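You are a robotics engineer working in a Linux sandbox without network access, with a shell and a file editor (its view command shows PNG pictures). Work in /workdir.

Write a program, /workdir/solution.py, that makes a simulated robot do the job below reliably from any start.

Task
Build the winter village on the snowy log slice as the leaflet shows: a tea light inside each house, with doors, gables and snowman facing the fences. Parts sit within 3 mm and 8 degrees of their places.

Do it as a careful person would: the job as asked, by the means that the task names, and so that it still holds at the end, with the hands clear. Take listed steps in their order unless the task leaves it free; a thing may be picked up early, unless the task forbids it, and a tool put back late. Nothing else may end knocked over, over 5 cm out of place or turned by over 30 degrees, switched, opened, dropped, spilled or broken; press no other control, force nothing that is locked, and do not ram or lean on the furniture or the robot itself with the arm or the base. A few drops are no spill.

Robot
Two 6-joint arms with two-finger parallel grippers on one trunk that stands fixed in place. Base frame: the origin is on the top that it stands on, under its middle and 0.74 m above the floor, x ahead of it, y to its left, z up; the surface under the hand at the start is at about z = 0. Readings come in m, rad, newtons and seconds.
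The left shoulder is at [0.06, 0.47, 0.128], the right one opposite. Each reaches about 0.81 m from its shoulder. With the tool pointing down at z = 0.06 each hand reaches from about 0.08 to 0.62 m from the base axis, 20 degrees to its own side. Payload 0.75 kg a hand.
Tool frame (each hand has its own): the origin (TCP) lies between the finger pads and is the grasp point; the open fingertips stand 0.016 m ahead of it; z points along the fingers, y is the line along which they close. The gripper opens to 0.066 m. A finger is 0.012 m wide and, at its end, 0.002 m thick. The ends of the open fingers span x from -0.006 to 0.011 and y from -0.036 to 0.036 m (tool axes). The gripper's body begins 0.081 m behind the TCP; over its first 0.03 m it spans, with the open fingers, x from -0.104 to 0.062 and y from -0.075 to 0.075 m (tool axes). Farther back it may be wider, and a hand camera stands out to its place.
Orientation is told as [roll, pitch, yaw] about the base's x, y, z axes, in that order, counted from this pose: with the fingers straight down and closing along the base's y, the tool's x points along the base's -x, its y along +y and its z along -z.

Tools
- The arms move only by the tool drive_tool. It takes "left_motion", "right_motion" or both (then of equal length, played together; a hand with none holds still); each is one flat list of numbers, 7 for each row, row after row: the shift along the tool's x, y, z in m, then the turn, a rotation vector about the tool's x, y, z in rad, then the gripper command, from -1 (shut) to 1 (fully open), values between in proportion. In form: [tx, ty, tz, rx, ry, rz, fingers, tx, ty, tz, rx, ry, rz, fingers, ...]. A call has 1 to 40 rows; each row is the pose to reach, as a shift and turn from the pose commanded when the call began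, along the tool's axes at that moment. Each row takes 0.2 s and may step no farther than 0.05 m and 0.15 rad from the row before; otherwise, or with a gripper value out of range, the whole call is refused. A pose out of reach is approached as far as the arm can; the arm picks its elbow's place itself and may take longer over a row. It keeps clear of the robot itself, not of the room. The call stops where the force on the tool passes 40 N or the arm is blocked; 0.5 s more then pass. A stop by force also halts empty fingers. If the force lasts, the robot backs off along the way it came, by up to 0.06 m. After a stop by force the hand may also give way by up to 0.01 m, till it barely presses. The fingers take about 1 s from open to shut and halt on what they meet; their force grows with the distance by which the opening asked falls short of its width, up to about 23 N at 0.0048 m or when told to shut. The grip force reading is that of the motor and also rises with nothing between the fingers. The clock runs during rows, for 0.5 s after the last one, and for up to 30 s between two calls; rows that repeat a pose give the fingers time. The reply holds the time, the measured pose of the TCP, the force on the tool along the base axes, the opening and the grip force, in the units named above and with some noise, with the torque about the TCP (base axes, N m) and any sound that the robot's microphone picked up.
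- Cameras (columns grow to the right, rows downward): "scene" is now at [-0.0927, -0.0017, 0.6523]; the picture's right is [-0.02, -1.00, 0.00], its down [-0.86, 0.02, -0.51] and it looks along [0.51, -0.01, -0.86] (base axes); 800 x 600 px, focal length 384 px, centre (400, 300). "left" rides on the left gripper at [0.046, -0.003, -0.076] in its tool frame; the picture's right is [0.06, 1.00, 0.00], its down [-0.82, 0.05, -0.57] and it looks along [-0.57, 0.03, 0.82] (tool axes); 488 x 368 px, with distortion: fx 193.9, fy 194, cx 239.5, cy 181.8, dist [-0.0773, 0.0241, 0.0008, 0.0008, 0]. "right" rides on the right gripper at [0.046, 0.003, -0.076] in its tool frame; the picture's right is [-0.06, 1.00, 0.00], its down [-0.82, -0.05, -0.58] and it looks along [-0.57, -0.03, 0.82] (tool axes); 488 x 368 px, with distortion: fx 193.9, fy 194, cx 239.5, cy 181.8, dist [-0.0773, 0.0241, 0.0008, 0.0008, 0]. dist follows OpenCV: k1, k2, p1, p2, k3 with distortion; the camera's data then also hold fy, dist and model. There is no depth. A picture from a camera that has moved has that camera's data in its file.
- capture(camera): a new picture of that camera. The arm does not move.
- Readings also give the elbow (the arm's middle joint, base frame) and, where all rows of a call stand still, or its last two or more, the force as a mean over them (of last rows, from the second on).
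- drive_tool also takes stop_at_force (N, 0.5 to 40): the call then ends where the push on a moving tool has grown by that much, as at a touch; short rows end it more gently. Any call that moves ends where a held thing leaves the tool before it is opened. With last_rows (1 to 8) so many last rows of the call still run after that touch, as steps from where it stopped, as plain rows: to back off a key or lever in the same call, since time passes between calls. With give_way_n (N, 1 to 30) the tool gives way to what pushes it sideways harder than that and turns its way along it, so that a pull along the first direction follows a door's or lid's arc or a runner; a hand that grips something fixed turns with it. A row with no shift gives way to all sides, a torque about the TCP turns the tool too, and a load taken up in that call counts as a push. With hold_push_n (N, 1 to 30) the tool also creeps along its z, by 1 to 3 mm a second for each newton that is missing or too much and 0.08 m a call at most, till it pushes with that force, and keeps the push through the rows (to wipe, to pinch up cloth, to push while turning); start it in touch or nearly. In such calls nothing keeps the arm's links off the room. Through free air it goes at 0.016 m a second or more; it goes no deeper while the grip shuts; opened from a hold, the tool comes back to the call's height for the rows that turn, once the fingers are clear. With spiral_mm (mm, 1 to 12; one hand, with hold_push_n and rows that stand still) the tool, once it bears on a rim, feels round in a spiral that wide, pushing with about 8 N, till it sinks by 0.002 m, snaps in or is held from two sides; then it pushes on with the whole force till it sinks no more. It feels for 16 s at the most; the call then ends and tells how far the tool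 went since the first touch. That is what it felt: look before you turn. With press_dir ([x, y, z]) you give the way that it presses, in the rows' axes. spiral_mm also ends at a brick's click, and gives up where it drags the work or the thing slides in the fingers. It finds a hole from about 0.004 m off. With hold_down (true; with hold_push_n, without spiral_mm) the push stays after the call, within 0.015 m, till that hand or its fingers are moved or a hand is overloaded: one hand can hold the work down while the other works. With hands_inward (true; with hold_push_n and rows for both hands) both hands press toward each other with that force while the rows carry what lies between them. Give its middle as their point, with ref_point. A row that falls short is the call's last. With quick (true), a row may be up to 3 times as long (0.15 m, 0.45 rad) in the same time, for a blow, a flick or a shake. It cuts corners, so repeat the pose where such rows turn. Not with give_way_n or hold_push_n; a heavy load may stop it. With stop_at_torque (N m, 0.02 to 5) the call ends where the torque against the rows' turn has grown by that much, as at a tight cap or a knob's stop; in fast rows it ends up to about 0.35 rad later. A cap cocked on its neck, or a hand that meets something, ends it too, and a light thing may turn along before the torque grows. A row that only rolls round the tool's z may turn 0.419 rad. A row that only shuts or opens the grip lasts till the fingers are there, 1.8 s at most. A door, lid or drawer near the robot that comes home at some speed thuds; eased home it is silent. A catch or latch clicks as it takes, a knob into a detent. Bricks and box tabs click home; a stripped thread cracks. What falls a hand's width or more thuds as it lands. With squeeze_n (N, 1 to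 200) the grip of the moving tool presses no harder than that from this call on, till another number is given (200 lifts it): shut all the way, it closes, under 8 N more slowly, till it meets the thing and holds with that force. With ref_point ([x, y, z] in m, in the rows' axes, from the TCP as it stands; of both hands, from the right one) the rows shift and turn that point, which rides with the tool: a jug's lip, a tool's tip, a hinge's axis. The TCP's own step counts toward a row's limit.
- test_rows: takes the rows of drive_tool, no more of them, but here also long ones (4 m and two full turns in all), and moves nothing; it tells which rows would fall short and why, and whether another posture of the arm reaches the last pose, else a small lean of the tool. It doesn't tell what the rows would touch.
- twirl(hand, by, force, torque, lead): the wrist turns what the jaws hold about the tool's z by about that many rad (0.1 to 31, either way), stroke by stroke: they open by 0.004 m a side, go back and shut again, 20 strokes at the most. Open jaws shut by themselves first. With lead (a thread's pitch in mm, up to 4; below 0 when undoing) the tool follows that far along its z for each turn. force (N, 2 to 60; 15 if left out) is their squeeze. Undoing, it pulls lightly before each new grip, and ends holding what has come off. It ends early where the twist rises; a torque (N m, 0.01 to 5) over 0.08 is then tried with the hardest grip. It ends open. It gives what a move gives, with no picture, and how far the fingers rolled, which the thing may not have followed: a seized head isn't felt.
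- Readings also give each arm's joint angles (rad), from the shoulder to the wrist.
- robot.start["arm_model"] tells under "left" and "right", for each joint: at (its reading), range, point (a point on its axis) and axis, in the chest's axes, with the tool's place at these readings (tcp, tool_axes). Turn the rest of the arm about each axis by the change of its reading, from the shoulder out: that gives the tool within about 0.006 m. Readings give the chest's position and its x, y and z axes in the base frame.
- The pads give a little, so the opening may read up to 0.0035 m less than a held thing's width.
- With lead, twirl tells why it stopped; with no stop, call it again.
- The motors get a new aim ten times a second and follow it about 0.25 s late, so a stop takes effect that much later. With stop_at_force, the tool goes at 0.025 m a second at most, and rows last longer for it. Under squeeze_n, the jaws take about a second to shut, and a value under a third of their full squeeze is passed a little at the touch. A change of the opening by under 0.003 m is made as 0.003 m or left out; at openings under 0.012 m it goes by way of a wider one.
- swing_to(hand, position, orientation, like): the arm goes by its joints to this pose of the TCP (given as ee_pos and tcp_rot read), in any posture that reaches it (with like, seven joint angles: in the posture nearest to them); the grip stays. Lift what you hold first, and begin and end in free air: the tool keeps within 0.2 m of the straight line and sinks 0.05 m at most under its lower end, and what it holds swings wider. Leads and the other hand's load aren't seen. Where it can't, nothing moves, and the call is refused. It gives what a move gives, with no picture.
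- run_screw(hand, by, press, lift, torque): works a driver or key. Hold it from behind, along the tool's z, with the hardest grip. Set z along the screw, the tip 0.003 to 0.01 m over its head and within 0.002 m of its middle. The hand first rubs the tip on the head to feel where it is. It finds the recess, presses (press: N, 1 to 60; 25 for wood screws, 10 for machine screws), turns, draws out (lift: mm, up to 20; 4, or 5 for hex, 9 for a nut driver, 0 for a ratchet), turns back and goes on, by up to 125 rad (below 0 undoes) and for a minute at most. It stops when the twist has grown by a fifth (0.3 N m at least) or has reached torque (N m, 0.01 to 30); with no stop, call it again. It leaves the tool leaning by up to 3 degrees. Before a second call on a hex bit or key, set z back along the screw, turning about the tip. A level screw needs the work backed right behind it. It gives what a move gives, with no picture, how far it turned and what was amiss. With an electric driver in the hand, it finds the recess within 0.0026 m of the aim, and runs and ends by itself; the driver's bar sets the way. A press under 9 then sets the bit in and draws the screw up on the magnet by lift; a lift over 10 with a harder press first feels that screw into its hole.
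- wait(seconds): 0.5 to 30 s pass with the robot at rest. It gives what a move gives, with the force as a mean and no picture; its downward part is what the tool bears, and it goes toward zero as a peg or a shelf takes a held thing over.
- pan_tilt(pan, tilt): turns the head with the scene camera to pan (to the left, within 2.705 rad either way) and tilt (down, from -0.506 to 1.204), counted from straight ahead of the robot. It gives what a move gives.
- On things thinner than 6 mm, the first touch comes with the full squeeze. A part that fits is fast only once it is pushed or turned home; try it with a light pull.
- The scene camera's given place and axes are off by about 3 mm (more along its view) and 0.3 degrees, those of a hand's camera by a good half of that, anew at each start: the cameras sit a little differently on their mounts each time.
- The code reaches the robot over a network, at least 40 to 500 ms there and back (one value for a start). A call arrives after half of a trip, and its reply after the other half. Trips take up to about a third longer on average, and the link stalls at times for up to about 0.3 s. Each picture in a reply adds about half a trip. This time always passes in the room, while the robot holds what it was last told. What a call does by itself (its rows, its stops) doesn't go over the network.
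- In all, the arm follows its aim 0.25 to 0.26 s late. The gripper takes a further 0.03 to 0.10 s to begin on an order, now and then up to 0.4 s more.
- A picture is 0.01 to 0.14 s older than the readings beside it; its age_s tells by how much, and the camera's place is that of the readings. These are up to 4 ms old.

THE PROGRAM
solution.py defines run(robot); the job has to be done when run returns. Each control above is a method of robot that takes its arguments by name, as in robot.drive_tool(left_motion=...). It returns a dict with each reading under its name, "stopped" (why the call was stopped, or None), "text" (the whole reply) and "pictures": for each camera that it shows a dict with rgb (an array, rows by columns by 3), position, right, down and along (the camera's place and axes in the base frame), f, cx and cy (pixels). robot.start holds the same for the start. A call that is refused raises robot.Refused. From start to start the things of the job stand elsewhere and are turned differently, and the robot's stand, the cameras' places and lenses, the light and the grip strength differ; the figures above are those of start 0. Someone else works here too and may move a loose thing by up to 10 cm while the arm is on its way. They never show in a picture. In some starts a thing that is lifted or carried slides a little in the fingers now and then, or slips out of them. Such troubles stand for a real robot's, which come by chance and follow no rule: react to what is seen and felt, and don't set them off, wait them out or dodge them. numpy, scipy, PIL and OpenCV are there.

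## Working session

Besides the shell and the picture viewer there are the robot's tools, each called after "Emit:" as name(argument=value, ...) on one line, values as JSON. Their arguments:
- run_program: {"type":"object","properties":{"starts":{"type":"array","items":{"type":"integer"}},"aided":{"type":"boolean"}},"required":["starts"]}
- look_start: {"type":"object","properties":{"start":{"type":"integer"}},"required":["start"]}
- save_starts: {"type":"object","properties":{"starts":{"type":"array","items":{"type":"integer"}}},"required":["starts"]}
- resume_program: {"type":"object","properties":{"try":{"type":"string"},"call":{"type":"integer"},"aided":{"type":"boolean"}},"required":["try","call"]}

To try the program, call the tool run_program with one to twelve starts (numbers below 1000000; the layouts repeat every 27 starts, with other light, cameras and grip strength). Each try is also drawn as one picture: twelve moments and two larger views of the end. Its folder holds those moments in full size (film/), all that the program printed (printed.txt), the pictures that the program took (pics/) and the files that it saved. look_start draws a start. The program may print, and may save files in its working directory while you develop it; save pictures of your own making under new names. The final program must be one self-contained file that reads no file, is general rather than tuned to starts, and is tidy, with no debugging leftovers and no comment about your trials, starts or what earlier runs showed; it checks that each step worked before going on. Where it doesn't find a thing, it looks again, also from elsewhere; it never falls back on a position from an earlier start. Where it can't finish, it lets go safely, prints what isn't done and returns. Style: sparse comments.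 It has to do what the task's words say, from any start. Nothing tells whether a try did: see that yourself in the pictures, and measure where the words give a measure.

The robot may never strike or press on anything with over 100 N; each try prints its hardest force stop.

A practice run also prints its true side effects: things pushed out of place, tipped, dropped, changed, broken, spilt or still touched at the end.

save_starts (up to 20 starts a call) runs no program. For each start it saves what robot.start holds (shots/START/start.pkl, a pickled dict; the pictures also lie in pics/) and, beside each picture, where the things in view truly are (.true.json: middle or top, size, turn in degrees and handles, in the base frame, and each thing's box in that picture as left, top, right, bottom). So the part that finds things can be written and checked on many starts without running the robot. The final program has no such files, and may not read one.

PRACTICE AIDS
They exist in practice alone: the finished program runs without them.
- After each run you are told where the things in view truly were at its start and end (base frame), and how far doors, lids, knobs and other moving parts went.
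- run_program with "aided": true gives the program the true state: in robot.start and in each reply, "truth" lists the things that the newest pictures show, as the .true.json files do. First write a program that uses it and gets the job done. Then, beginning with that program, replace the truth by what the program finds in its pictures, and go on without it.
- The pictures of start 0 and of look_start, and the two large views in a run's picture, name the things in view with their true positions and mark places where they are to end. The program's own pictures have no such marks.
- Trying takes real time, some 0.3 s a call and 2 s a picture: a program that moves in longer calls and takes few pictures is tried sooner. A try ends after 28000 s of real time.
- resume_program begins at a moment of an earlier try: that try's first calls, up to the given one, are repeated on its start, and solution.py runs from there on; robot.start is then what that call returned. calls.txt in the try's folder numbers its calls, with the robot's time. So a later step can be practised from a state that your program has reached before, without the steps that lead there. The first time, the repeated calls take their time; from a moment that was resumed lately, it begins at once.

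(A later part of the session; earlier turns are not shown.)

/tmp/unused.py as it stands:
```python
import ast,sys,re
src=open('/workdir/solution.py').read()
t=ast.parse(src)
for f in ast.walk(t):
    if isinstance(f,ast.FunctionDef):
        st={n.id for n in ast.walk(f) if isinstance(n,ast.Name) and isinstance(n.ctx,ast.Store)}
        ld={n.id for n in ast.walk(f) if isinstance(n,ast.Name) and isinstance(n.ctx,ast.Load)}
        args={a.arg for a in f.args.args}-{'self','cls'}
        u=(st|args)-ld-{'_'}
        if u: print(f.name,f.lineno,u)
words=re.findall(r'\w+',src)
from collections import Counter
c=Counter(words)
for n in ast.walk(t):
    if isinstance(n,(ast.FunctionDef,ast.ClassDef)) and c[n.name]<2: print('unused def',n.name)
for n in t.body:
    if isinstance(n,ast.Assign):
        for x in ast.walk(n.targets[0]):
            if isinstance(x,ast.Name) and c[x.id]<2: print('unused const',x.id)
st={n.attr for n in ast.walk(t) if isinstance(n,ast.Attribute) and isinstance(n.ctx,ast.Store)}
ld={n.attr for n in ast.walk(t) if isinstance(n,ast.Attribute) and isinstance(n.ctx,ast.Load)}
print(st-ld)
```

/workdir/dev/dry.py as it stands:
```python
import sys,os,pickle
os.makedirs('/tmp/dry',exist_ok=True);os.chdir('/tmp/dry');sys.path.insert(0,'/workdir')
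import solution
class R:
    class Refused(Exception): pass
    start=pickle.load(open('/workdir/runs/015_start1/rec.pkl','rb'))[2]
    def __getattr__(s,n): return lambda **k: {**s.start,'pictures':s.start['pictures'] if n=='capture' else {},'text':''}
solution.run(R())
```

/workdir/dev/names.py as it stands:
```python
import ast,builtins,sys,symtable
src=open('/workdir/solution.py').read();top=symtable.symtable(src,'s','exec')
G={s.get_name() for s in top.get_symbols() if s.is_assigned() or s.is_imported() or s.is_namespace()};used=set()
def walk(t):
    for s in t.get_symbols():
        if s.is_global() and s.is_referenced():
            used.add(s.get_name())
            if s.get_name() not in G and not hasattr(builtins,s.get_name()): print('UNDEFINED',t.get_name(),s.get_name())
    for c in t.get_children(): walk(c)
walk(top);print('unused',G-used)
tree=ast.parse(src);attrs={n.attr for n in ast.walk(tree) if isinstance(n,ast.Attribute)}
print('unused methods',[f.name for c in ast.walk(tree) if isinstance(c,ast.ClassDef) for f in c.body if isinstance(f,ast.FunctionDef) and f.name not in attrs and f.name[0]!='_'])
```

```bash
cd /workdir && ls && ls runs | tail -15 && grep -B1 "Setback\|Error" runs/038_*/log.txt | cut -c1-220 | head -80; grep -c "PLAN.*False" runs/038_*/log.txt
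```

```text
__pycache__
build.py
cache
dev
pics
runs
shots
solution.py
src
src_017
src_018
src_019
src_020
src_021
src_023
src_031
src_033
src_038
start0
summ.py
tab.py
033_start315
034_start312
035_start312
036_start312
037_start312
038_start316
038_start317
038_start318
038_start319
038_start320
038_start321
038_start322
038_start323
038_start324
038_start325
runs/038_start317/log.txt-[68] look tea light [0.2 0.2 0.0 0.0 -0.0 0.0] 0.01 0.01 67.24
runs/038_start317/log.txt:Setback: the tea light is no longer where it was
--
runs/038_start317/log.txt-[293] SEATED red roof [1.0 3.7 5.4 9.7 -0.6 -0.6] 0.72 [0.9 -0.4 0.6 0.5 0.1 -2.2] 0.30
runs/038_start317/log.txt:Setback: the red roof does not sit in its place
--
runs/038_start318/log.txt-[252] village [328.3 -0.3 43.1 0.0 -0.0 0.1] 0.74
runs/038_start318/log.txt:Setback: a pose is out of reach
--
runs/038_start319/log.txt-[286] PECK white roof 1 [387.8 12.7] 6.20 [0.9 -0.0 1.0 -1.7 0.8 -0.1]
runs/038_start319/log.txt:Setback: a pose is out of reach
--
runs/038_start319/log.txt-[673] SEATED fence [1.0 0.7 0.3 -0.1 6.9 -0.2] 0.29 [1.0 0.6 0.2 0.0 0.9 -0.4] 0.25
runs/038_start319/log.txt:Setback: the fence does not sit in its place
--
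runs/038_start320/log.txt-[104] PLAN 2 tea light 3.18 True left 34.80 48.80 <136.4 333.9 54.9 yaw 161.9 tilt 30.5> <345.2 -91.0 62.4 yaw -75.1 tilt 30.2>
runs/038_start320/log.txt:Setback: stopped in row 20 (left hand): the held thing left the tool; the commanded pose is now the measured one
--
runs/038_start320/log.txt-[365] PLAN 7 white roof 3.44 True right 51.30 65.30 <457.4 -260.1 62.7 yaw 54.2 tilt 14.4> <389.5 12.6 101.7 yaw 91.0 tilt 12.9>
runs/038_start320/log.txt:Setback: stopped in row 5 (right hand): the held thing left the tool; the commanded pose is now the measured one
--
runs/038_start320/log.txt-[488] PLAN 9 tower 2.57 True left 26.30 40.30 <442.5 190.1 108.7 yaw -104.8 tilt 30.0> <396.8 -39.5 107.9 yaw -90.5 tilt 28.3>
runs/038_start320/log.txt:Setback: stopped in row 5 (left hand): the held thing left the tool; the commanded pose is now the measured one
--
runs/038_start321/log.txt-[64] look tea light [0.4 0.6 0.0 -0.0 -0.0 0.0] 0.01 0.01 66.71
runs/038_start321/log.txt:Setback: the tea light is no longer where it was
--
runs/038_start323/log.txt-[153] look white house [-0.8 1.1 0.0 -0.6 -0.2 -3.5] 0.07 0.07 212.38
runs/038_start323/log.txt:Setback: the white house is no longer where it was
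--
runs/038_start325/log.txt-[260] SEATED red roof [0.4 3.1 5.7 9.2 0.0 0.7] 0.61 [1.0 -0.1 0.5 0.3 0.3 -1.3] 0.30
runs/038_start325/log.txt:Setback: the red roof does not sit in its place
runs/038_start316/log.txt:0
runs/038_start317/log.txt:0
runs/038_start318/log.txt:3
runs/038_start319/log.txt:2
runs/038_start320/log.txt:8
runs/038_start321/log.txt:0
runs/038_start322/log.txt:2
runs/038_start323/log.txt:0
runs/038_start324/log.txt:3
runs/038_start325/log.txt:0
```

```bash
cd /workdir && cat build.py && diff -rq src src_038; wc -l src/*.py
```

```text
import sys, glob, re
src=''.join(open(f).read() for f in sorted(glob.glob('/workdir/src/[a-z]_*.py'))).rstrip()+'\n'
open('/workdir/dev/lib.py','w').write(src+'\ndef note(*a): print(*a)\n')
mode=sys.argv[1] if len(sys.argv)>1 else ''
if mode=='final':
    src=re.sub(r'(?m)^ *note\(.*\n','',src);open('/workdir/solution.py','w').write(src)
elif mode:
    open('/workdir/solution.py','w').write(src+open('/workdir/dev/rec.py').read()+(open(f'/workdir/dev/{mode}.py').read() if mode!='dev' else ''))
print(src.count('\n'),'lines')
   102 src/a_geom.py
   268 src/b_models.py
   449 src/c_vision.py
   231 src/d_arm.py
   140 src/e_space.py
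   206 src/f_grasp.py
   275 src/g_scene.py
   429 src/h_job.py
  2100 total
```

```bash
cd /workdir && cat src/h_job.py
```

```text
# ---------------------------------------------------------------- the job

# Target (x, y on the hand's own side), distance, heading and pitch of the looks around.
TOUR = np.array([(330, 0, 270, -30, 10), (330, 20, 250, -110, 20), (320, 30, 240, 55, 0), (380, 340, 280, 90, 18),
                 (380, 320, 300, 0, 25), (370, 300, 290, -85, 28), (330, 320, 280, -175, 15),
                 (170, 230, 260, -130, 10)])
HOVER, PECKS, PATIENCE, MOST_MOVES = 4, 9, 10, 250


class Job:
    def __init__(self, robot):
        self.robot, self.scene = robot, Scene()
        self.arms = [Arm(robot, 'left'), Arm(robot, 'right')]
        self.busy, self.head, self.surprises = None, None, []
        self.troubles, self.detours = Counter(), Counter()

    # Getting about

    def travel(self, arm, q, relief=None):
        relief = relief or self.scene.relief()
        if self.busy not in (None, arm):
            self.park(self.busy, relief)
        self.busy = arm
        arm.follow(route(arm, q, relief))
        if arm.held:
            arm.held.T = arm.tool() @ arm.held.in_hand

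    def park(self, arm, relief=None):
        self.travel(arm, arm.pointing_down(300, 430, 220), relief)
        self.busy = None

    # Looking

    def hand_view(self, arm):
        picture = self.robot.capture(camera=arm.name)['pictures'][arm.name]
        view = View(picture, arm.camera(), [apply(arm.tool(), both(FINGER.quads, arm.width))])
        if arm.tint is not None:
            view.classify(arm.tint)
        return view

    def far_view(self, arm):
        """A picture past what the hand holds."""
        view = self.hand_view(arm)
        if arm.held:
            view.block(apply(arm.held.T, arm.held.mesh.solid))
        return view

    def head_view(self):
        picture = self.robot.capture(camera='scene')['pictures']['scene']
        view = View(picture, camera_pose(picture) if self.head is None else self.head)
        view.classify(tint_of([view]))
        if self.head is None:
            self.scene.find_board(view)
            self.head = view.T
        self.scene.find_leaflet(view)
        return view

    def tour(self, arm, relief, vary):
        """Pictures from all around one side. The first tour also calibrates the arm."""
        shots = []
        for x, y, distance, heading, pitch in TOUR + vary * RANDOM.standard_normal(TOUR.shape) * [50, 50, 15, 25, 6]:
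            q = arm.joints(arm.looking([x, y * arm.side, 30], distance + np.arange(0, 121, 20),
                                       heading * DEG * arm.side, pitch * DEG))
            q = q[relief.passable(arm, q)]
            if len(q):
                self.travel(arm, q[0], relief)
                shots.append((arm.q, self.far_view(arm)))
        if arm.tint is None:
            self.calibrate(arm, shots)
        return [view for _, view in shots]

    def calibrate(self, arm, shots):
        """Finds the camera's cast and the arm's errors, roughly at first and then once more from there."""
        sightings = {}
        for rough in (4, 0):
            arm.tint = tint_of([view for _, view in shots])
            for q, view in shots:
                view.T, doubt = arm.camera(q), rough / (1 + len(sightings)) + .5
                view.classify(arm.tint)
                seen = align_camera(view, self.scene.fixtures(), spread(*[3 * doubt] * 3, *[doubt] * 3))
                sightings[view] = q, view.T, seen
                if rough or view is shots[-1][1]:
                    arm.calibrate(sightings.values())

    def survey(self, vary):
        """Finds the parts anew from all around. If some don't show, looks closer at what is not accounted for."""
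        scene = self.scene
        for arm in sorted(self.arms, key=lambda arm: arm is not self.busy):
            self.park(arm)
            arm.opening = 0 if arm.held else OPEN
        for part in scene.parts:
            part.views = part.views[:part.in_hand is not None]
        views = [self.head_view()]
        scene.find_village(views)
        views, self.surprises, high = views + self.surprises, [], scene.relief().flooded()
        for arm in self.arms:
            views += self.tour(arm, high, vary)
            self.park(arm, high)
        scene.update(views)
        if scene.missing() and scene.heaps():
            for spot, side in itertools.product(scene.heaps(), (Z, unit(Z + Y), unit(Z - Y))):
                with suppress(Setback):
                    views.append(self.far_view(self.face(spot, side, high, views)))
            scene.update(views)

    def look_at(self, part, view):
        """Corrects a part's pose by a new picture, which has to show it about where it was."""
        scene, lean = self.scene, .05 if part.upright else 2
        sigma = spread(2, 2, .4, lean, lean, 3)
        fits = [scene.refit(part, [view], sigma)]
        if fits[0][1] < .66:
            starts = likely_poses(*part.body, view, shift(part.centre),
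                                  spread(8, 8, 0, 4 * int(lean), 4 * int(lean), 15))
            fits += [scene.refit(part, [view], sigma, start=start) for start in starts]
        T, share, due = max(fits, key=lambda fit: fit[1] * min(1, fit[2] / fits[0][2]) + .1 * (fit is fits[0]))
        note('look', part.kind, offset(part.T, T, part.mesh.centre) / spread(1, 1, 1, 1, 1, 1), fits[0][1], share, due, view, [(part.mesh, T)], self.scene.bodies(part))
        if share < .33 * part.clarity and due > 8:
            scene.forget(part)
            self.surprises = [view]
            raise Setback(f'the {part.kind} is no longer where it was')
        part.T = T
        return view

    def face(self, spot, side, relief, views, *without):
        """Brings a hand's camera near a spot, to a new place as far to the given side as can be. Returns that arm."""
        distance, heading, pitch = np.mgrid[130:300:40, 0:360:20, -10:46:18].reshape(3, -1)
        faces, options = np.concatenate([apply(shift(-spot) @ T, m.solid) for m, T in self.scene.bodies(*without)]), []
        for arm in self.arms:
            q = arm.joints(arm.looking(spot, distance, heading * DEG, pitch * DEG))
            q = q[relief.passable(arm, q)]
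            if len(q):
                eyes = arm.camera(q)[:, :3, 3]
                score = unit(eyes - spot) @ side - norm(eyes - spot) / 500 - (cast(faces, eyes - spot)[0] < 1)
                score += .2 * (arm is self.busy) - .4 * sum(norm(eyes - view.T[:3, 3]) < 60 for view in views)
                options.append((score.max(), arm, q[score.argmax()]))
        if not options:
            raise Setback('no place to look from')
        _, arm, q = max(options, key=lambda option: option[0])
        self.travel(arm, q, relief)
        return arm

    def inspect(self, part, spot, side):
        """A close picture of a spot on a part."""
        scene = self.scene
        arm = self.face(point(part.T, spot), part.T[:3, :3] @ side, scene.relief(), part.views, part)
        view = self.hand_view(arm)
        if scene.ground.height(part.centre) > RACK_HEIGHT:
            scene.register(view)
        self.look_at(part, view)
        for body in scene.bodies(part)[:-3]:
            view.explain(*body)
        part.views.append(view)
        return view

    def orient(self, part):
        """Finds which way a house's door or the snowman's nose points, looking from more sides till it is plain."""
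        if part.family == 'house':
            turns = shift(part.mesh.centre) @ pose(Rotation.create_group('O').as_matrix()) @ shift(-part.mesh.centre)
            spot, side, measure, margin = [-24, 0, 18], unit(.5 * Z - X), likeness, 250
        else:
            turns = turn(Z, np.arange(120) * 3 * DEG)
            spot, side, measure, margin = [-12, 0, 42], unit(1.5 * Z - X), face_marks, 2.2
        close = []
        for looks in range(6):
            scores = measure(part.mesh, part.T @ turns, close or part.views)
            best = turns[scores.argmax()]
            rivals = np.trace(inv(best) @ turns, axis1=1, axis2=2) < 3.7
            part.T, scores = part.T @ best, scores - scores.max()
            frontal = [view for view in close if unit(point(inv(part.T), view.T[:3, 3]))[0] < -.25]
            note('orient', part.kind, scores[rivals].max(), part.T, len(frontal))
            if frontal and scores[rivals].max() < -margin or looks == 5:
                break
            other = inv(best) @ turns[rivals][scores[rivals].argmax()] if frontal and looks in (2, 4) else np.eye(4)
            before, view = part.T, self.inspect(part, point(other, spot), other[:3, :3] @ side)
            close = [view] if differ(before, part.T, part) else close + [view]
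        part.views, part.oriented = frontal or close, True
        if part.family == 'snowman':
            part.T = self.scene.refit(part, part.views[-1:], SIGHTING, ())[0]

    def check_hold(self, arm, *expected):
        view, part, tool = self.hand_view(arm), arm.held, arm.tool()
        share = self.scene.fit_hold(part, view, tool, expected)
        if part.oriented and (share < .22 or abs(arm.width - part.width) > 5):
            note('width', arm.width, part.width)
            part.oriented = False
            raise Setback(f'the {part.kind} is not in the fingers as it was')
        if part.family == 'snowman':
            part.T = self.scene.refit(part, [view], SIGHTING, ())[0]
        part.in_hand = rigid(inv(tool) @ part.T)
        return view

    def sight(self, view, index):
        """Fits the village, and the part that this step builds on, to a picture."""
        scene, under = self.scene, STEPS[index][2]
        share = scene.fit_village([view], SIGHTING)
        note('village', twist(scene.village) / spread(1, 1, 1, 1, 1, 1), share)
        if share < .35:
            raise Setback('the log slice is no longer where it was')
        if under is not None:
            base = scene.built[under]
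            base.T, share, due = scene.refit(base, [view], spread(.4, .4, .2, .2, .2, .6), CLOSE[1:])
            if share < .25 and due > 30:
                raise Setback(f'the {base.kind} is no longer in its place')

    def verify(self, index, part):
        """Counts a step as built if its part is seen to sit right; in doubt, from two more sides."""
        scene, sides = self.scene, [unit(Z - X + Y), unit(Z - X - Y)]
        if not part.oriented:
            self.orient(part)
        while True:
            for view in part.views:
                scene.register(view)
            if scene.seated(index, part, part.views):
                scene.built[index] = part
                return True
            if not sides:
                return False
            self.inspect(part, part.mesh.centre, sides.pop() @ part.T[:3, :3])

    # Handling

    def pick(self, plan):
        """Takes a part, unless a close look calls for a new plan."""
        arm, part, planned = plan.arm, plan.part, plan.part.T
        arm.opening = max(plan.opening, 14)
        above = apply(part.T, part.mesh.corners)[:, 2].max() + 25 - (part.T @ plan.grasp)[2, 3]
        high, low = (arm.joints(backed(part.T @ plan.grasp, height)) for height in (max(above, APPROACH), APPROACH))
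        free = self.scene.relief().passable(arm, high[None])[0] and abs(high - low).max() < .4
        self.travel(arm, high if free else low)
        view = self.look_at(part, self.hand_view(arm))
        if not differ(planned, part.T, part):
            arm.glide(backed(part.T @ plan.grasp, 20), 9)
            arm.settle(backed(part.T @ plan.grasp, 20), PAD, spread(1.5, 1.5, 5, 2, 2, 2), 2)
            view = self.look_at(part, self.hand_view(arm))
        goal = part.T @ plan.grasp
        cramped = self.scene.ground.clearance(apply(backed(goal, APPROACH), HAND_POINTS), 5) < 3
        if cramped or differ(planned, part.T, part):
            part.views, part.oriented = [view], part.symmetry > 1
            return
        arm.glide(backed(goal, 2), 8)
        if norm(arm.settle(shift(.5 * Z) @ goal, PAD, spread(1, 1, 1.2, 1.5, 1.5, 1.5), 4)[:3]) > 4:
            raise Setback(f'the fingers do not get around the {part.kind}')
        arm.grip(0, squeeze_n=part.squeeze)
        missed = twist(inv(arm.tool() @ shift(PAD)) @ goal @ shift(PAD))
        note('grip', part.kind, missed / spread(1, 1, 1, 1, 1, 1), arm.width, plan.width)
        if not -6 < arm.width - plan.width < 3 or arm.width < 1:
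            raise Setback(f'the fingers did not close on the {part.kind}')
        part.in_hand = shift(PAD) @ from_twist(missed * [1, 0, 1, 0, 1, 0]) @ shift(-PAD) @ inv(plan.grasp)
        arm.held, part.width, part.holds, part.views = part, arm.width, [part.in_hand], []
        arm.glide(backed(arm.tool(), 25), 8)
        self.check_hold(arm)

    def let_go(self, arm, opening):
        part = arm.held
        part.T = arm.tool() @ part.in_hand
        arm.grip(max(opening, 14))
        arm.held = part.in_hand = None
        arm.glide(backed(arm.tool(), 15), 5)
        arm.follow([raised(arm, arm.q, 30)], 12)

    def set_down(self, plan):
        arm, part, ground = plan.arm, plan.part, self.scene.ground
        self.travel(arm, arm.joints(shift(25 * Z) @ plan.target @ inv(part.in_hand)))
        self.check_hold(arm)
        foot, goal = part.in_hand[:3, 3], shift(6 * Z) @ plan.target @ inv(part.in_hand)
        arm.glide(goal, 8)
        arm.settle(goal, foot, spread(3, 3, 2, 1, 1, 3), 2)
        arm.lower(foot, plan.target[2, 3], 10, 2.5)
        self.let_go(arm, plan.release)
        if .5 < plan.target[2, 2] < .99:
            part.T = ground.resting(part.mesh, part.T @ facing(part.T[2, :3]))
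        seen = fitted(*part.body, [self.hand_view(arm)], self.scene.bodies(part), ground)[0]
        part.T = ground.resting(part.mesh, seen)
        part.views, part.oriented = [self.look_at(part, self.hand_view(arm))], part.symmetry > 1

    def insert(self, plan, index):
        scene, arm, part = self.scene, plan.arm, plan.part
        spin, depth = inv(scene.seat(index)[0]) @ plan.target, scene.seat(index)[1]

        def aim(height):
            return scene.seat(index)[0] @ spin @ shift((depth + height) * Z) @ inv(part.in_hand)

        def descend(height, tolerance):
            arm.glide(aim(height + 1.5), 8)
            arm.settle(aim(height), part.in_hand[:3, 3], tolerance, 3)

        self.travel(arm, arm.joints(aim(40 if part.family == 'house' else 25)))
        self.sight(self.check_hold(arm), index)
        if part.family == 'house':
            descend(17, spread(1.2, 1.2, 3, 1, 1, 1))
        force, shakes = (2.5, (.8, 1.1)) if part.squeeze < 10 else (3.2, (1, 1.7))
        tall, exact = part.mesh.centre[2] > 25, spread(.65, .65, .65, 1.5, 1.5, .6 if part.symmetry < 24 else 3)
        for peck in range(PECKS):
            if differ(inv(plan.grasp), part.in_hand, part):
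                return arm.follow([raised(arm, arm.q, 20)], 8)
            descend(HOVER, spread(1.5, 1.5, 1.5, .8, .8, .8 if part.symmetry < 24 else 3))
            holds = len(part.holds)
            self.sight(self.check_hold(arm), index)
            if len(part.holds) > holds:
                continue
            foot, aside = part.in_hand[:3, 3], shift(RANDOM.normal(0, .25 * min(peck, 3), 3) * [1, 1, 0])
            arm.settle(aside @ aim(-1), foot, exact, 5, hovering=True)
            arm.lower(foot, point(aim(0), foot)[2], depth, force, shakes)
            self.sight(self.check_hold(arm, scene.seat(index)[0] @ spin), index)
            off = inv(scene.seat(index)[0]) @ part.T
            note('PECK', part.kind, peck, point(aim(0), foot)[:2], depth, twist(off @ inv(spin)) / spread(1, 1, 1, 1, 1, 1))
            # What has a shallow seat cannot topple, so in doubt it is let go and judged afterwards.
            proud = 1.3 + (depth - 4) * (1 + peck / 4) if depth < 7 else min(3.5 + peck, depth - 3.7)
            if off[2, 3] < proud and tilt_of(off) < (6 if tall else 3.3 + .4 * peck) * DEG:
                break
        else:
            raise Setback(f'the {part.kind} does not go in')
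        self.let_go(arm, plan.release)
        part.views, part.oriented = [self.hand_view(arm)], part.symmetry > 1
        self.sight(part.views[0], index)
        if not self.verify(index, part):
            raise Setback(f'the {part.kind} does not sit in its place')
        arm.awkward.clear()

    # Deciding

    def plan(self, part):
        """The way to the part's seat or, where that is awkward, to a place from which it can be taken better."""
        scene, relief, direct = self.scene, self.scene.relief(part), None
        due = part.step is not None and scene.ready(part.step) and scene.in_the_way(part.step) in ([], [part])
        if part.oriented and due:
            seats = scene.seats(part.step, part)
            direct = Plan(self.arms, part, seats, np.zeros(len(seats)), relief, 40, final=True)
            if direct.cost <= 9:
                return direct
        places, later = resting_poses(self.arms, part, relief, scene.clutter)
        limit = direct.cost if direct and direct.arm else 70
        detour = Plan(self.arms, part, places, later + 2.5 * self.detours[part.step], relief, limit)
        return direct if direct and not detour.arm else detour

    def advance(self, index):
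        """Takes the part for a step or what lies in its way, or goes on with the one in hand."""
        scene, kind = self.scene, STEPS[index][0]
        scene.straighten()
        parts = [arm.held for arm in self.arms if arm.held]
        if not parts:
            parts = [p for p in scene.loose() if p.kind == kind]
            if not parts:
                raise Setback(f'the {kind} is not to be seen')
            for part in parts:
                if not part.oriented and (part.family == 'house' or part.T[2, 2] > .7):
                    self.orient(part)
                if part.oriented and norm(part.T[:3, 3] - scene.seat(index)[0][:3, 3]) < 8 and self.verify(index, part):
                    return
            parts = scene.in_the_way(index) or parts
            for part in parts:
                part.step = index if part.kind == kind else None
        plan = min(map(self.plan, parts), key=lambda plan: plan.cost if plan.arm else np.inf)
        if not plan.arm:
            if plan.part.in_hand is None:
                scene.forget(plan.part)
            raise Setback(f'no way to move the {plan.part.kind}')
        note('PLAN', index, kind, plan.cost, plan.final, plan.arm.name, plan.opening, plan.release, plan.part.T @ plan.grasp @ pose(POINTING_DOWN), plan.target @ plan.grasp @ pose(POINTING_DOWN))
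        if not plan.arm.held:
            self.pick(plan)
        elif plan.final:
            self.insert(plan, plan.part.step)
        else:
            self.detours[plan.part.step] += 1
            plan.part.rested.append(plan.target)
            self.set_down(plan)

    def withdraw(self, arm):
        """Gets the hand clear after a setback."""
        arm.awkward.append(arm.q)
        with suppress(Setback):
            if not arm.held and arm.opening < 14:
                arm.grip(max(arm.width + 12, 14))
            up = raised(arm, arm.q, 50)
            rise = self.scene.ground.passable(arm, up[None], 0)[0] and arm.tool()[2, 3] < 160
            arm.follow([up if rise else arm.q], 10, rest=4)
        if arm.held and arm.width < 1:
            self.scene.forget(arm.held)
            arm.held = None

    def give_up(self):
        for arm in self.arms:
            with suppress(Setback):
                if arm.held:
                    arm.held.oriented, arm.held.step = False, None
                    plan = self.plan(arm.held)
                    if plan.arm:
                        self.set_down(plan)
            with suppress(Setback):
                if arm.held:
                    corners = apply(arm.tool() @ arm.held.in_hand, arm.held.mesh.corners)
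                    arm.glide(shift((1 - (corners[:, 2] - self.scene.relief().height(corners)).min()) * Z) @ arm.tool())
            with suppress(Setback):
                if arm.held:
                    self.let_go(arm, arm.width + 12)
                self.park(arm)

    def unbuilt(self):
        return [i for i in range(len(STEPS)) if i not in self.scene.built]

    def work(self):
        stale = True
        for _ in range(MOST_MOVES):
            index = (self.unbuilt() + [len(STEPS)])[0]
            try:
                if stale or not self.unbuilt():
                    self.survey(self.troubles[index] > 1)
                    stale = False
                    if not self.unbuilt():
                        return
                else:
                    self.advance(index)
            except (Setback, ValueError, LookupError, cv2.error) as setback:
                print('Setback:', setback)
                note('' if isinstance(setback, Setback) else 'Error ' + __import__('traceback').format_exc())
                stale = True
                self.troubles[index] += 1
                if self.busy:
                    self.withdraw(self.busy)
                if self.troubles[index] > PATIENCE:
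                    break
        self.give_up()


def run(robot):
    job = Job(robot)
    job.work()
    for index in job.unbuilt():
        print(f'Not done: the {STEPS[index][0]} ({STEPS[index][1]}).')
```

```bash
cd /workdir && grep -n -B8 -A10 "out of reach" runs/038_start318/log.txt runs/038_start319/log.txt | cut -c1-200
```

```text
runs/038_start318/log.txt-278-[246] settle [0.6 -1.0 -2.1 -0.1 -0.1 -0.5] [0.0 5.1 0.0 -8.7 0.0 14.8] [0.4 17.0 6.4 -5.6 -5.8 6.0]
runs/038_start318/log.txt-279-[247] settle [0.7 0.6 0.1 0.0 0.1 0.2] [0.0 0.0 0.0 0.0 -4.0 0.0] [0.7 18.7 -1.8 -2.4 4.2 1.2]
runs/038_start318/log.txt-280-[248] grip white roof [-1.9 0.3 -1.4 -0.1 -0.3 0.0] 50.20 51.00
runs/038_start318/log.txt-281-[250] hold white roof [0.6 0.2 0.6 0.8 -1.0 -0.1] 0.83 [0.5 0.3 -3.0 0.1 -9.7 -0.0] 0.81 new
runs/038_start318/log.txt-282-[250] PLAN 7 white roof 4.20 True right 51.20 65.20 <389.7 -249.3 59.9 yaw 15.7 tilt 14.2> <388.5 11.0 100.4 yaw 90.4 tilt 13.7>
runs/038_start318/log.txt-283-[252] hold white roof [1.3 0.0 1.9 0.3 -0.9 1.2] 0.46 [1.0 -0.4 2.5 2.4 -6.9 1.4] 0.71 new
runs/038_start318/log.txt-284-[252] SLID
runs/038_start318/log.txt-285-[252] village [328.3 -0.3 43.1 0.0 -0.0 0.1] 0.74
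runs/038_start318/log.txt:286:Setback: a pose is out of reach
runs/038_start318/log.txt-287-[252] 
runs/038_start318/log.txt-288-[256] find village 0.74 <328.0 0.0 42.0 yaw -0.3 tilt 0.0>
runs/038_start318/log.txt-289-[290] find village 0.70 <328.6 0.2 42.2 yaw -0.0 tilt 0.0>
runs/038_start318/log.txt-290-[290] keep blue house 0.73 963.03
runs/038_start318/log.txt-291-[290] keep white house 0.73 688.75
runs/038_start318/log.txt-292-[290] keep blue roof 0.73 348.13
runs/038_start318/log.txt-293-[290] keep tower 0.77 689.91
runs/038_start318/log.txt-294-[290] keep red roof 0.64 824.44
runs/038_start318/log.txt-295-[290] keep red house 0.72 372.94
runs/038_start318/log.txt-296-[290] keep spire 0.69 264.53
--
runs/038_start319/log.txt-314-[279] settle [-0.5 -1.3 0.1 0.0 -0.5 0.2] [0.0 0.0 0.0 0.0 5.7 0.0] [2.7 23.4 1.3 0.8 -0.7 1.0]
runs/038_start319/log.txt-315-[280] settle [-0.1 -0.5 0.0 0.2 -0.5 0.1] [0.0 0.0 0.0 0.0 0.0 0.0] [1.9 20.5 -4.7 2.1 8.3 1.4]
runs/038_start319/log.txt-316-[281] lower 1 4.50 2.84 1.10 False [387.7 12.1]
runs/038_start319/log.txt-317-[282] lower 2 8.50 4.44 2.50 False [388.5 12.8]
runs/038_start319/log.txt-318-[283] lower 2 12.50 5.54 4.10 True [389.2 14.1]
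runs/038_start319/log.txt-319-[286] hold white roof [-0.4 0.0 -0.6 0.0 0.6 -0.3] 0.69 [-0.4 0.1 -0.8 0.4 0.5 -0.3] 0.68 same
runs/038_start319/log.txt-320-[286] village [327.8 -0.3 42.4 -0.1 0.0 -0.3] 0.65
runs/038_start319/log.txt-321-[286] PECK white roof 1 [387.8 12.7] 6.20 [0.9 -0.0 1.0 -1.7 0.8 -0.1]
runs/038_start319/log.txt:322:Setback: a pose is out of reach
runs/038_start319/log.txt-323-[287] 
runs/038_start319/log.txt-324-[291] find village 0.75 <328.1 0.1 42.0 yaw -0.2 tilt 0.0>
runs/038_start319/log.txt-325-[325] find village 0.66 <328.4 -0.3 42.2 yaw -0.1 tilt 0.1>
runs/038_start319/log.txt-326-[325] keep white roof 0.57 811.50
runs/038_start319/log.txt-327-[325] keep white house 0.61 388.02
runs/038_start319/log.txt-328-[325] keep blue house 0.70 1180.88
runs/038_start319/log.txt-329-[325] keep red house 0.67 404.58
runs/038_start319/log.txt-330-[325] keep blue roof 0.71 494.29
runs/038_start319/log.txt-331-[325] keep tower 0.69 565.54
runs/038_start319/log.txt-332-[325] keep red roof 0.57 912.35
```

```bash
cd /workdir && python build.py final && python -m py_compile solution.py && echo compiled; grep -n "note(" solution.py; python /tmp/unused.py 2>&1 | tail; awk 'length>120{print FILENAME": "FNR": "length}' solution.py; grep -n "open(\|pickle\|truth\|imwrite\|np.save\|np.load\|__import__" solution.py; wc -l solution.py; python dev/names.py; timeout 200 python dev/dry.py | tail -3
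```

```text
2079 lines
compiled
unused def run
set()
2079 solution.py
unused {'run'}
unused methods []
Not done: the snowman (snowman).
Not done: the fence (left slot).
Not done: the fence (right slot).
```

```bash
cd /workdir && sleep 3; grep -n "#" solution.py | cut -c1-160; sed -n 1,30p solution.py
```

```text
18:# ---------------------------------------------------------------- rigid motions
103:# ---------------------------------------------------------------- shapes
108:# In log units: brightness, red over blue and green over both; their spreads; the slopes between them.
285:# Distance from the snowman's axis, height and heading of its eyes and buttons, and of two points in its nose.
322:# The slice's frame is at the middle of its top; x points away from the fences.
335:# The board's frame is on the table, under the middle of the slice's place.
343:# The leaflet's frame is on the table, at the middle of its foot; it stands somewhere along the board's far edge.
347:# Middle and half size of what overhangs the table: the leaflet's sheet, and the window from its sill up.
354:# The hand, in the tool's frame; PAD is the middle of the finger pads.
371:# ---------------------------------------------------------------- pictures
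567:        # Bright faces glare over their edges.
643:# ---------------------------------------------------------------- finding things
819:# ---------------------------------------------------------------- arms
1047:# ---------------------------------------------------------------- free space
1187:# ---------------------------------------------------------------- grasps
1189:# Equal positions in a full turn, the squeeze in N, and the tool's best lean and its latitude in degrees.
1194:# Height or frame of the pads, width, the jaws' first heading and step to the next, least and greatest lean, and a cost.
1212:# The leans at which a part may be let go, for an even and an odd quarter turn about its axis.
1213:# From under 45 degrees it rocks upright.
1218:# How well the edges of fine or fuzzy parts show, compared with the others.
1393:# ---------------------------------------------------------------- what is known of the table
1397:# The leaflet's steps: the part, its recess, the step that it stands on, and the heights of the rim and of its seat.
1659:# ---------------------------------------------------------------- the job
1661:# Target (x, y on the hand's own side), distance, heading and pitch of the looks around.
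1675:    # Getting about
1690:    # Looking
1874:    # Handling
1959:            # What has a shallow seat cannot topple, so in doubt it is let go and judged afterwards.
1972:    # Deciding
"""Builds the winter village on the log slice. Lengths are in mm, angles in rad."""
import itertools
from collections import Counter
from contextlib import suppress
from functools import cached_property

import cv2
import numpy as np
from scipy.optimize import least_squares
from scipy.spatial import cKDTree
from scipy.spatial.transform import Rotation

DEG = np.pi / 180
X, Y, Z = np.eye(3)
RANDOM = np.random.default_rng(0)


# ---------------------------------------------------------------- rigid motions

def pose(R=np.eye(3), p=(0, 0, 0)):
    R, p = np.asarray(R, float), np.asarray(p, float)
    T = np.zeros(np.broadcast_shapes(R.shape[:-2], p.shape[:-1]) + (4, 4))
    T[..., :3, :3], T[..., :3, 3], T[..., 3, 3] = R, p, 1
    return T


def rot(v):
    v = np.asarray(v, float)
    return Rotation.from_rotvec(v.reshape(-1, 3)).as_matrix().reshape(v.shape + (3,))
```

```bash
cd /workdir && df -h . | tail -1; free -m; cp solution.py /workdir/dev/final_039.py; md5sum solution.py; du -sh runs
```

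```text
/dev/vda        252G  6.8G   75G   9% /
               total        used        free      shared  buff/cache   available
Mem:            3984         356        3405          13         460        3628
Swap:              0           0           0
3efc8b8f03fea9b35efe0f362775f6e5  solution.py
3.2G	runs
```

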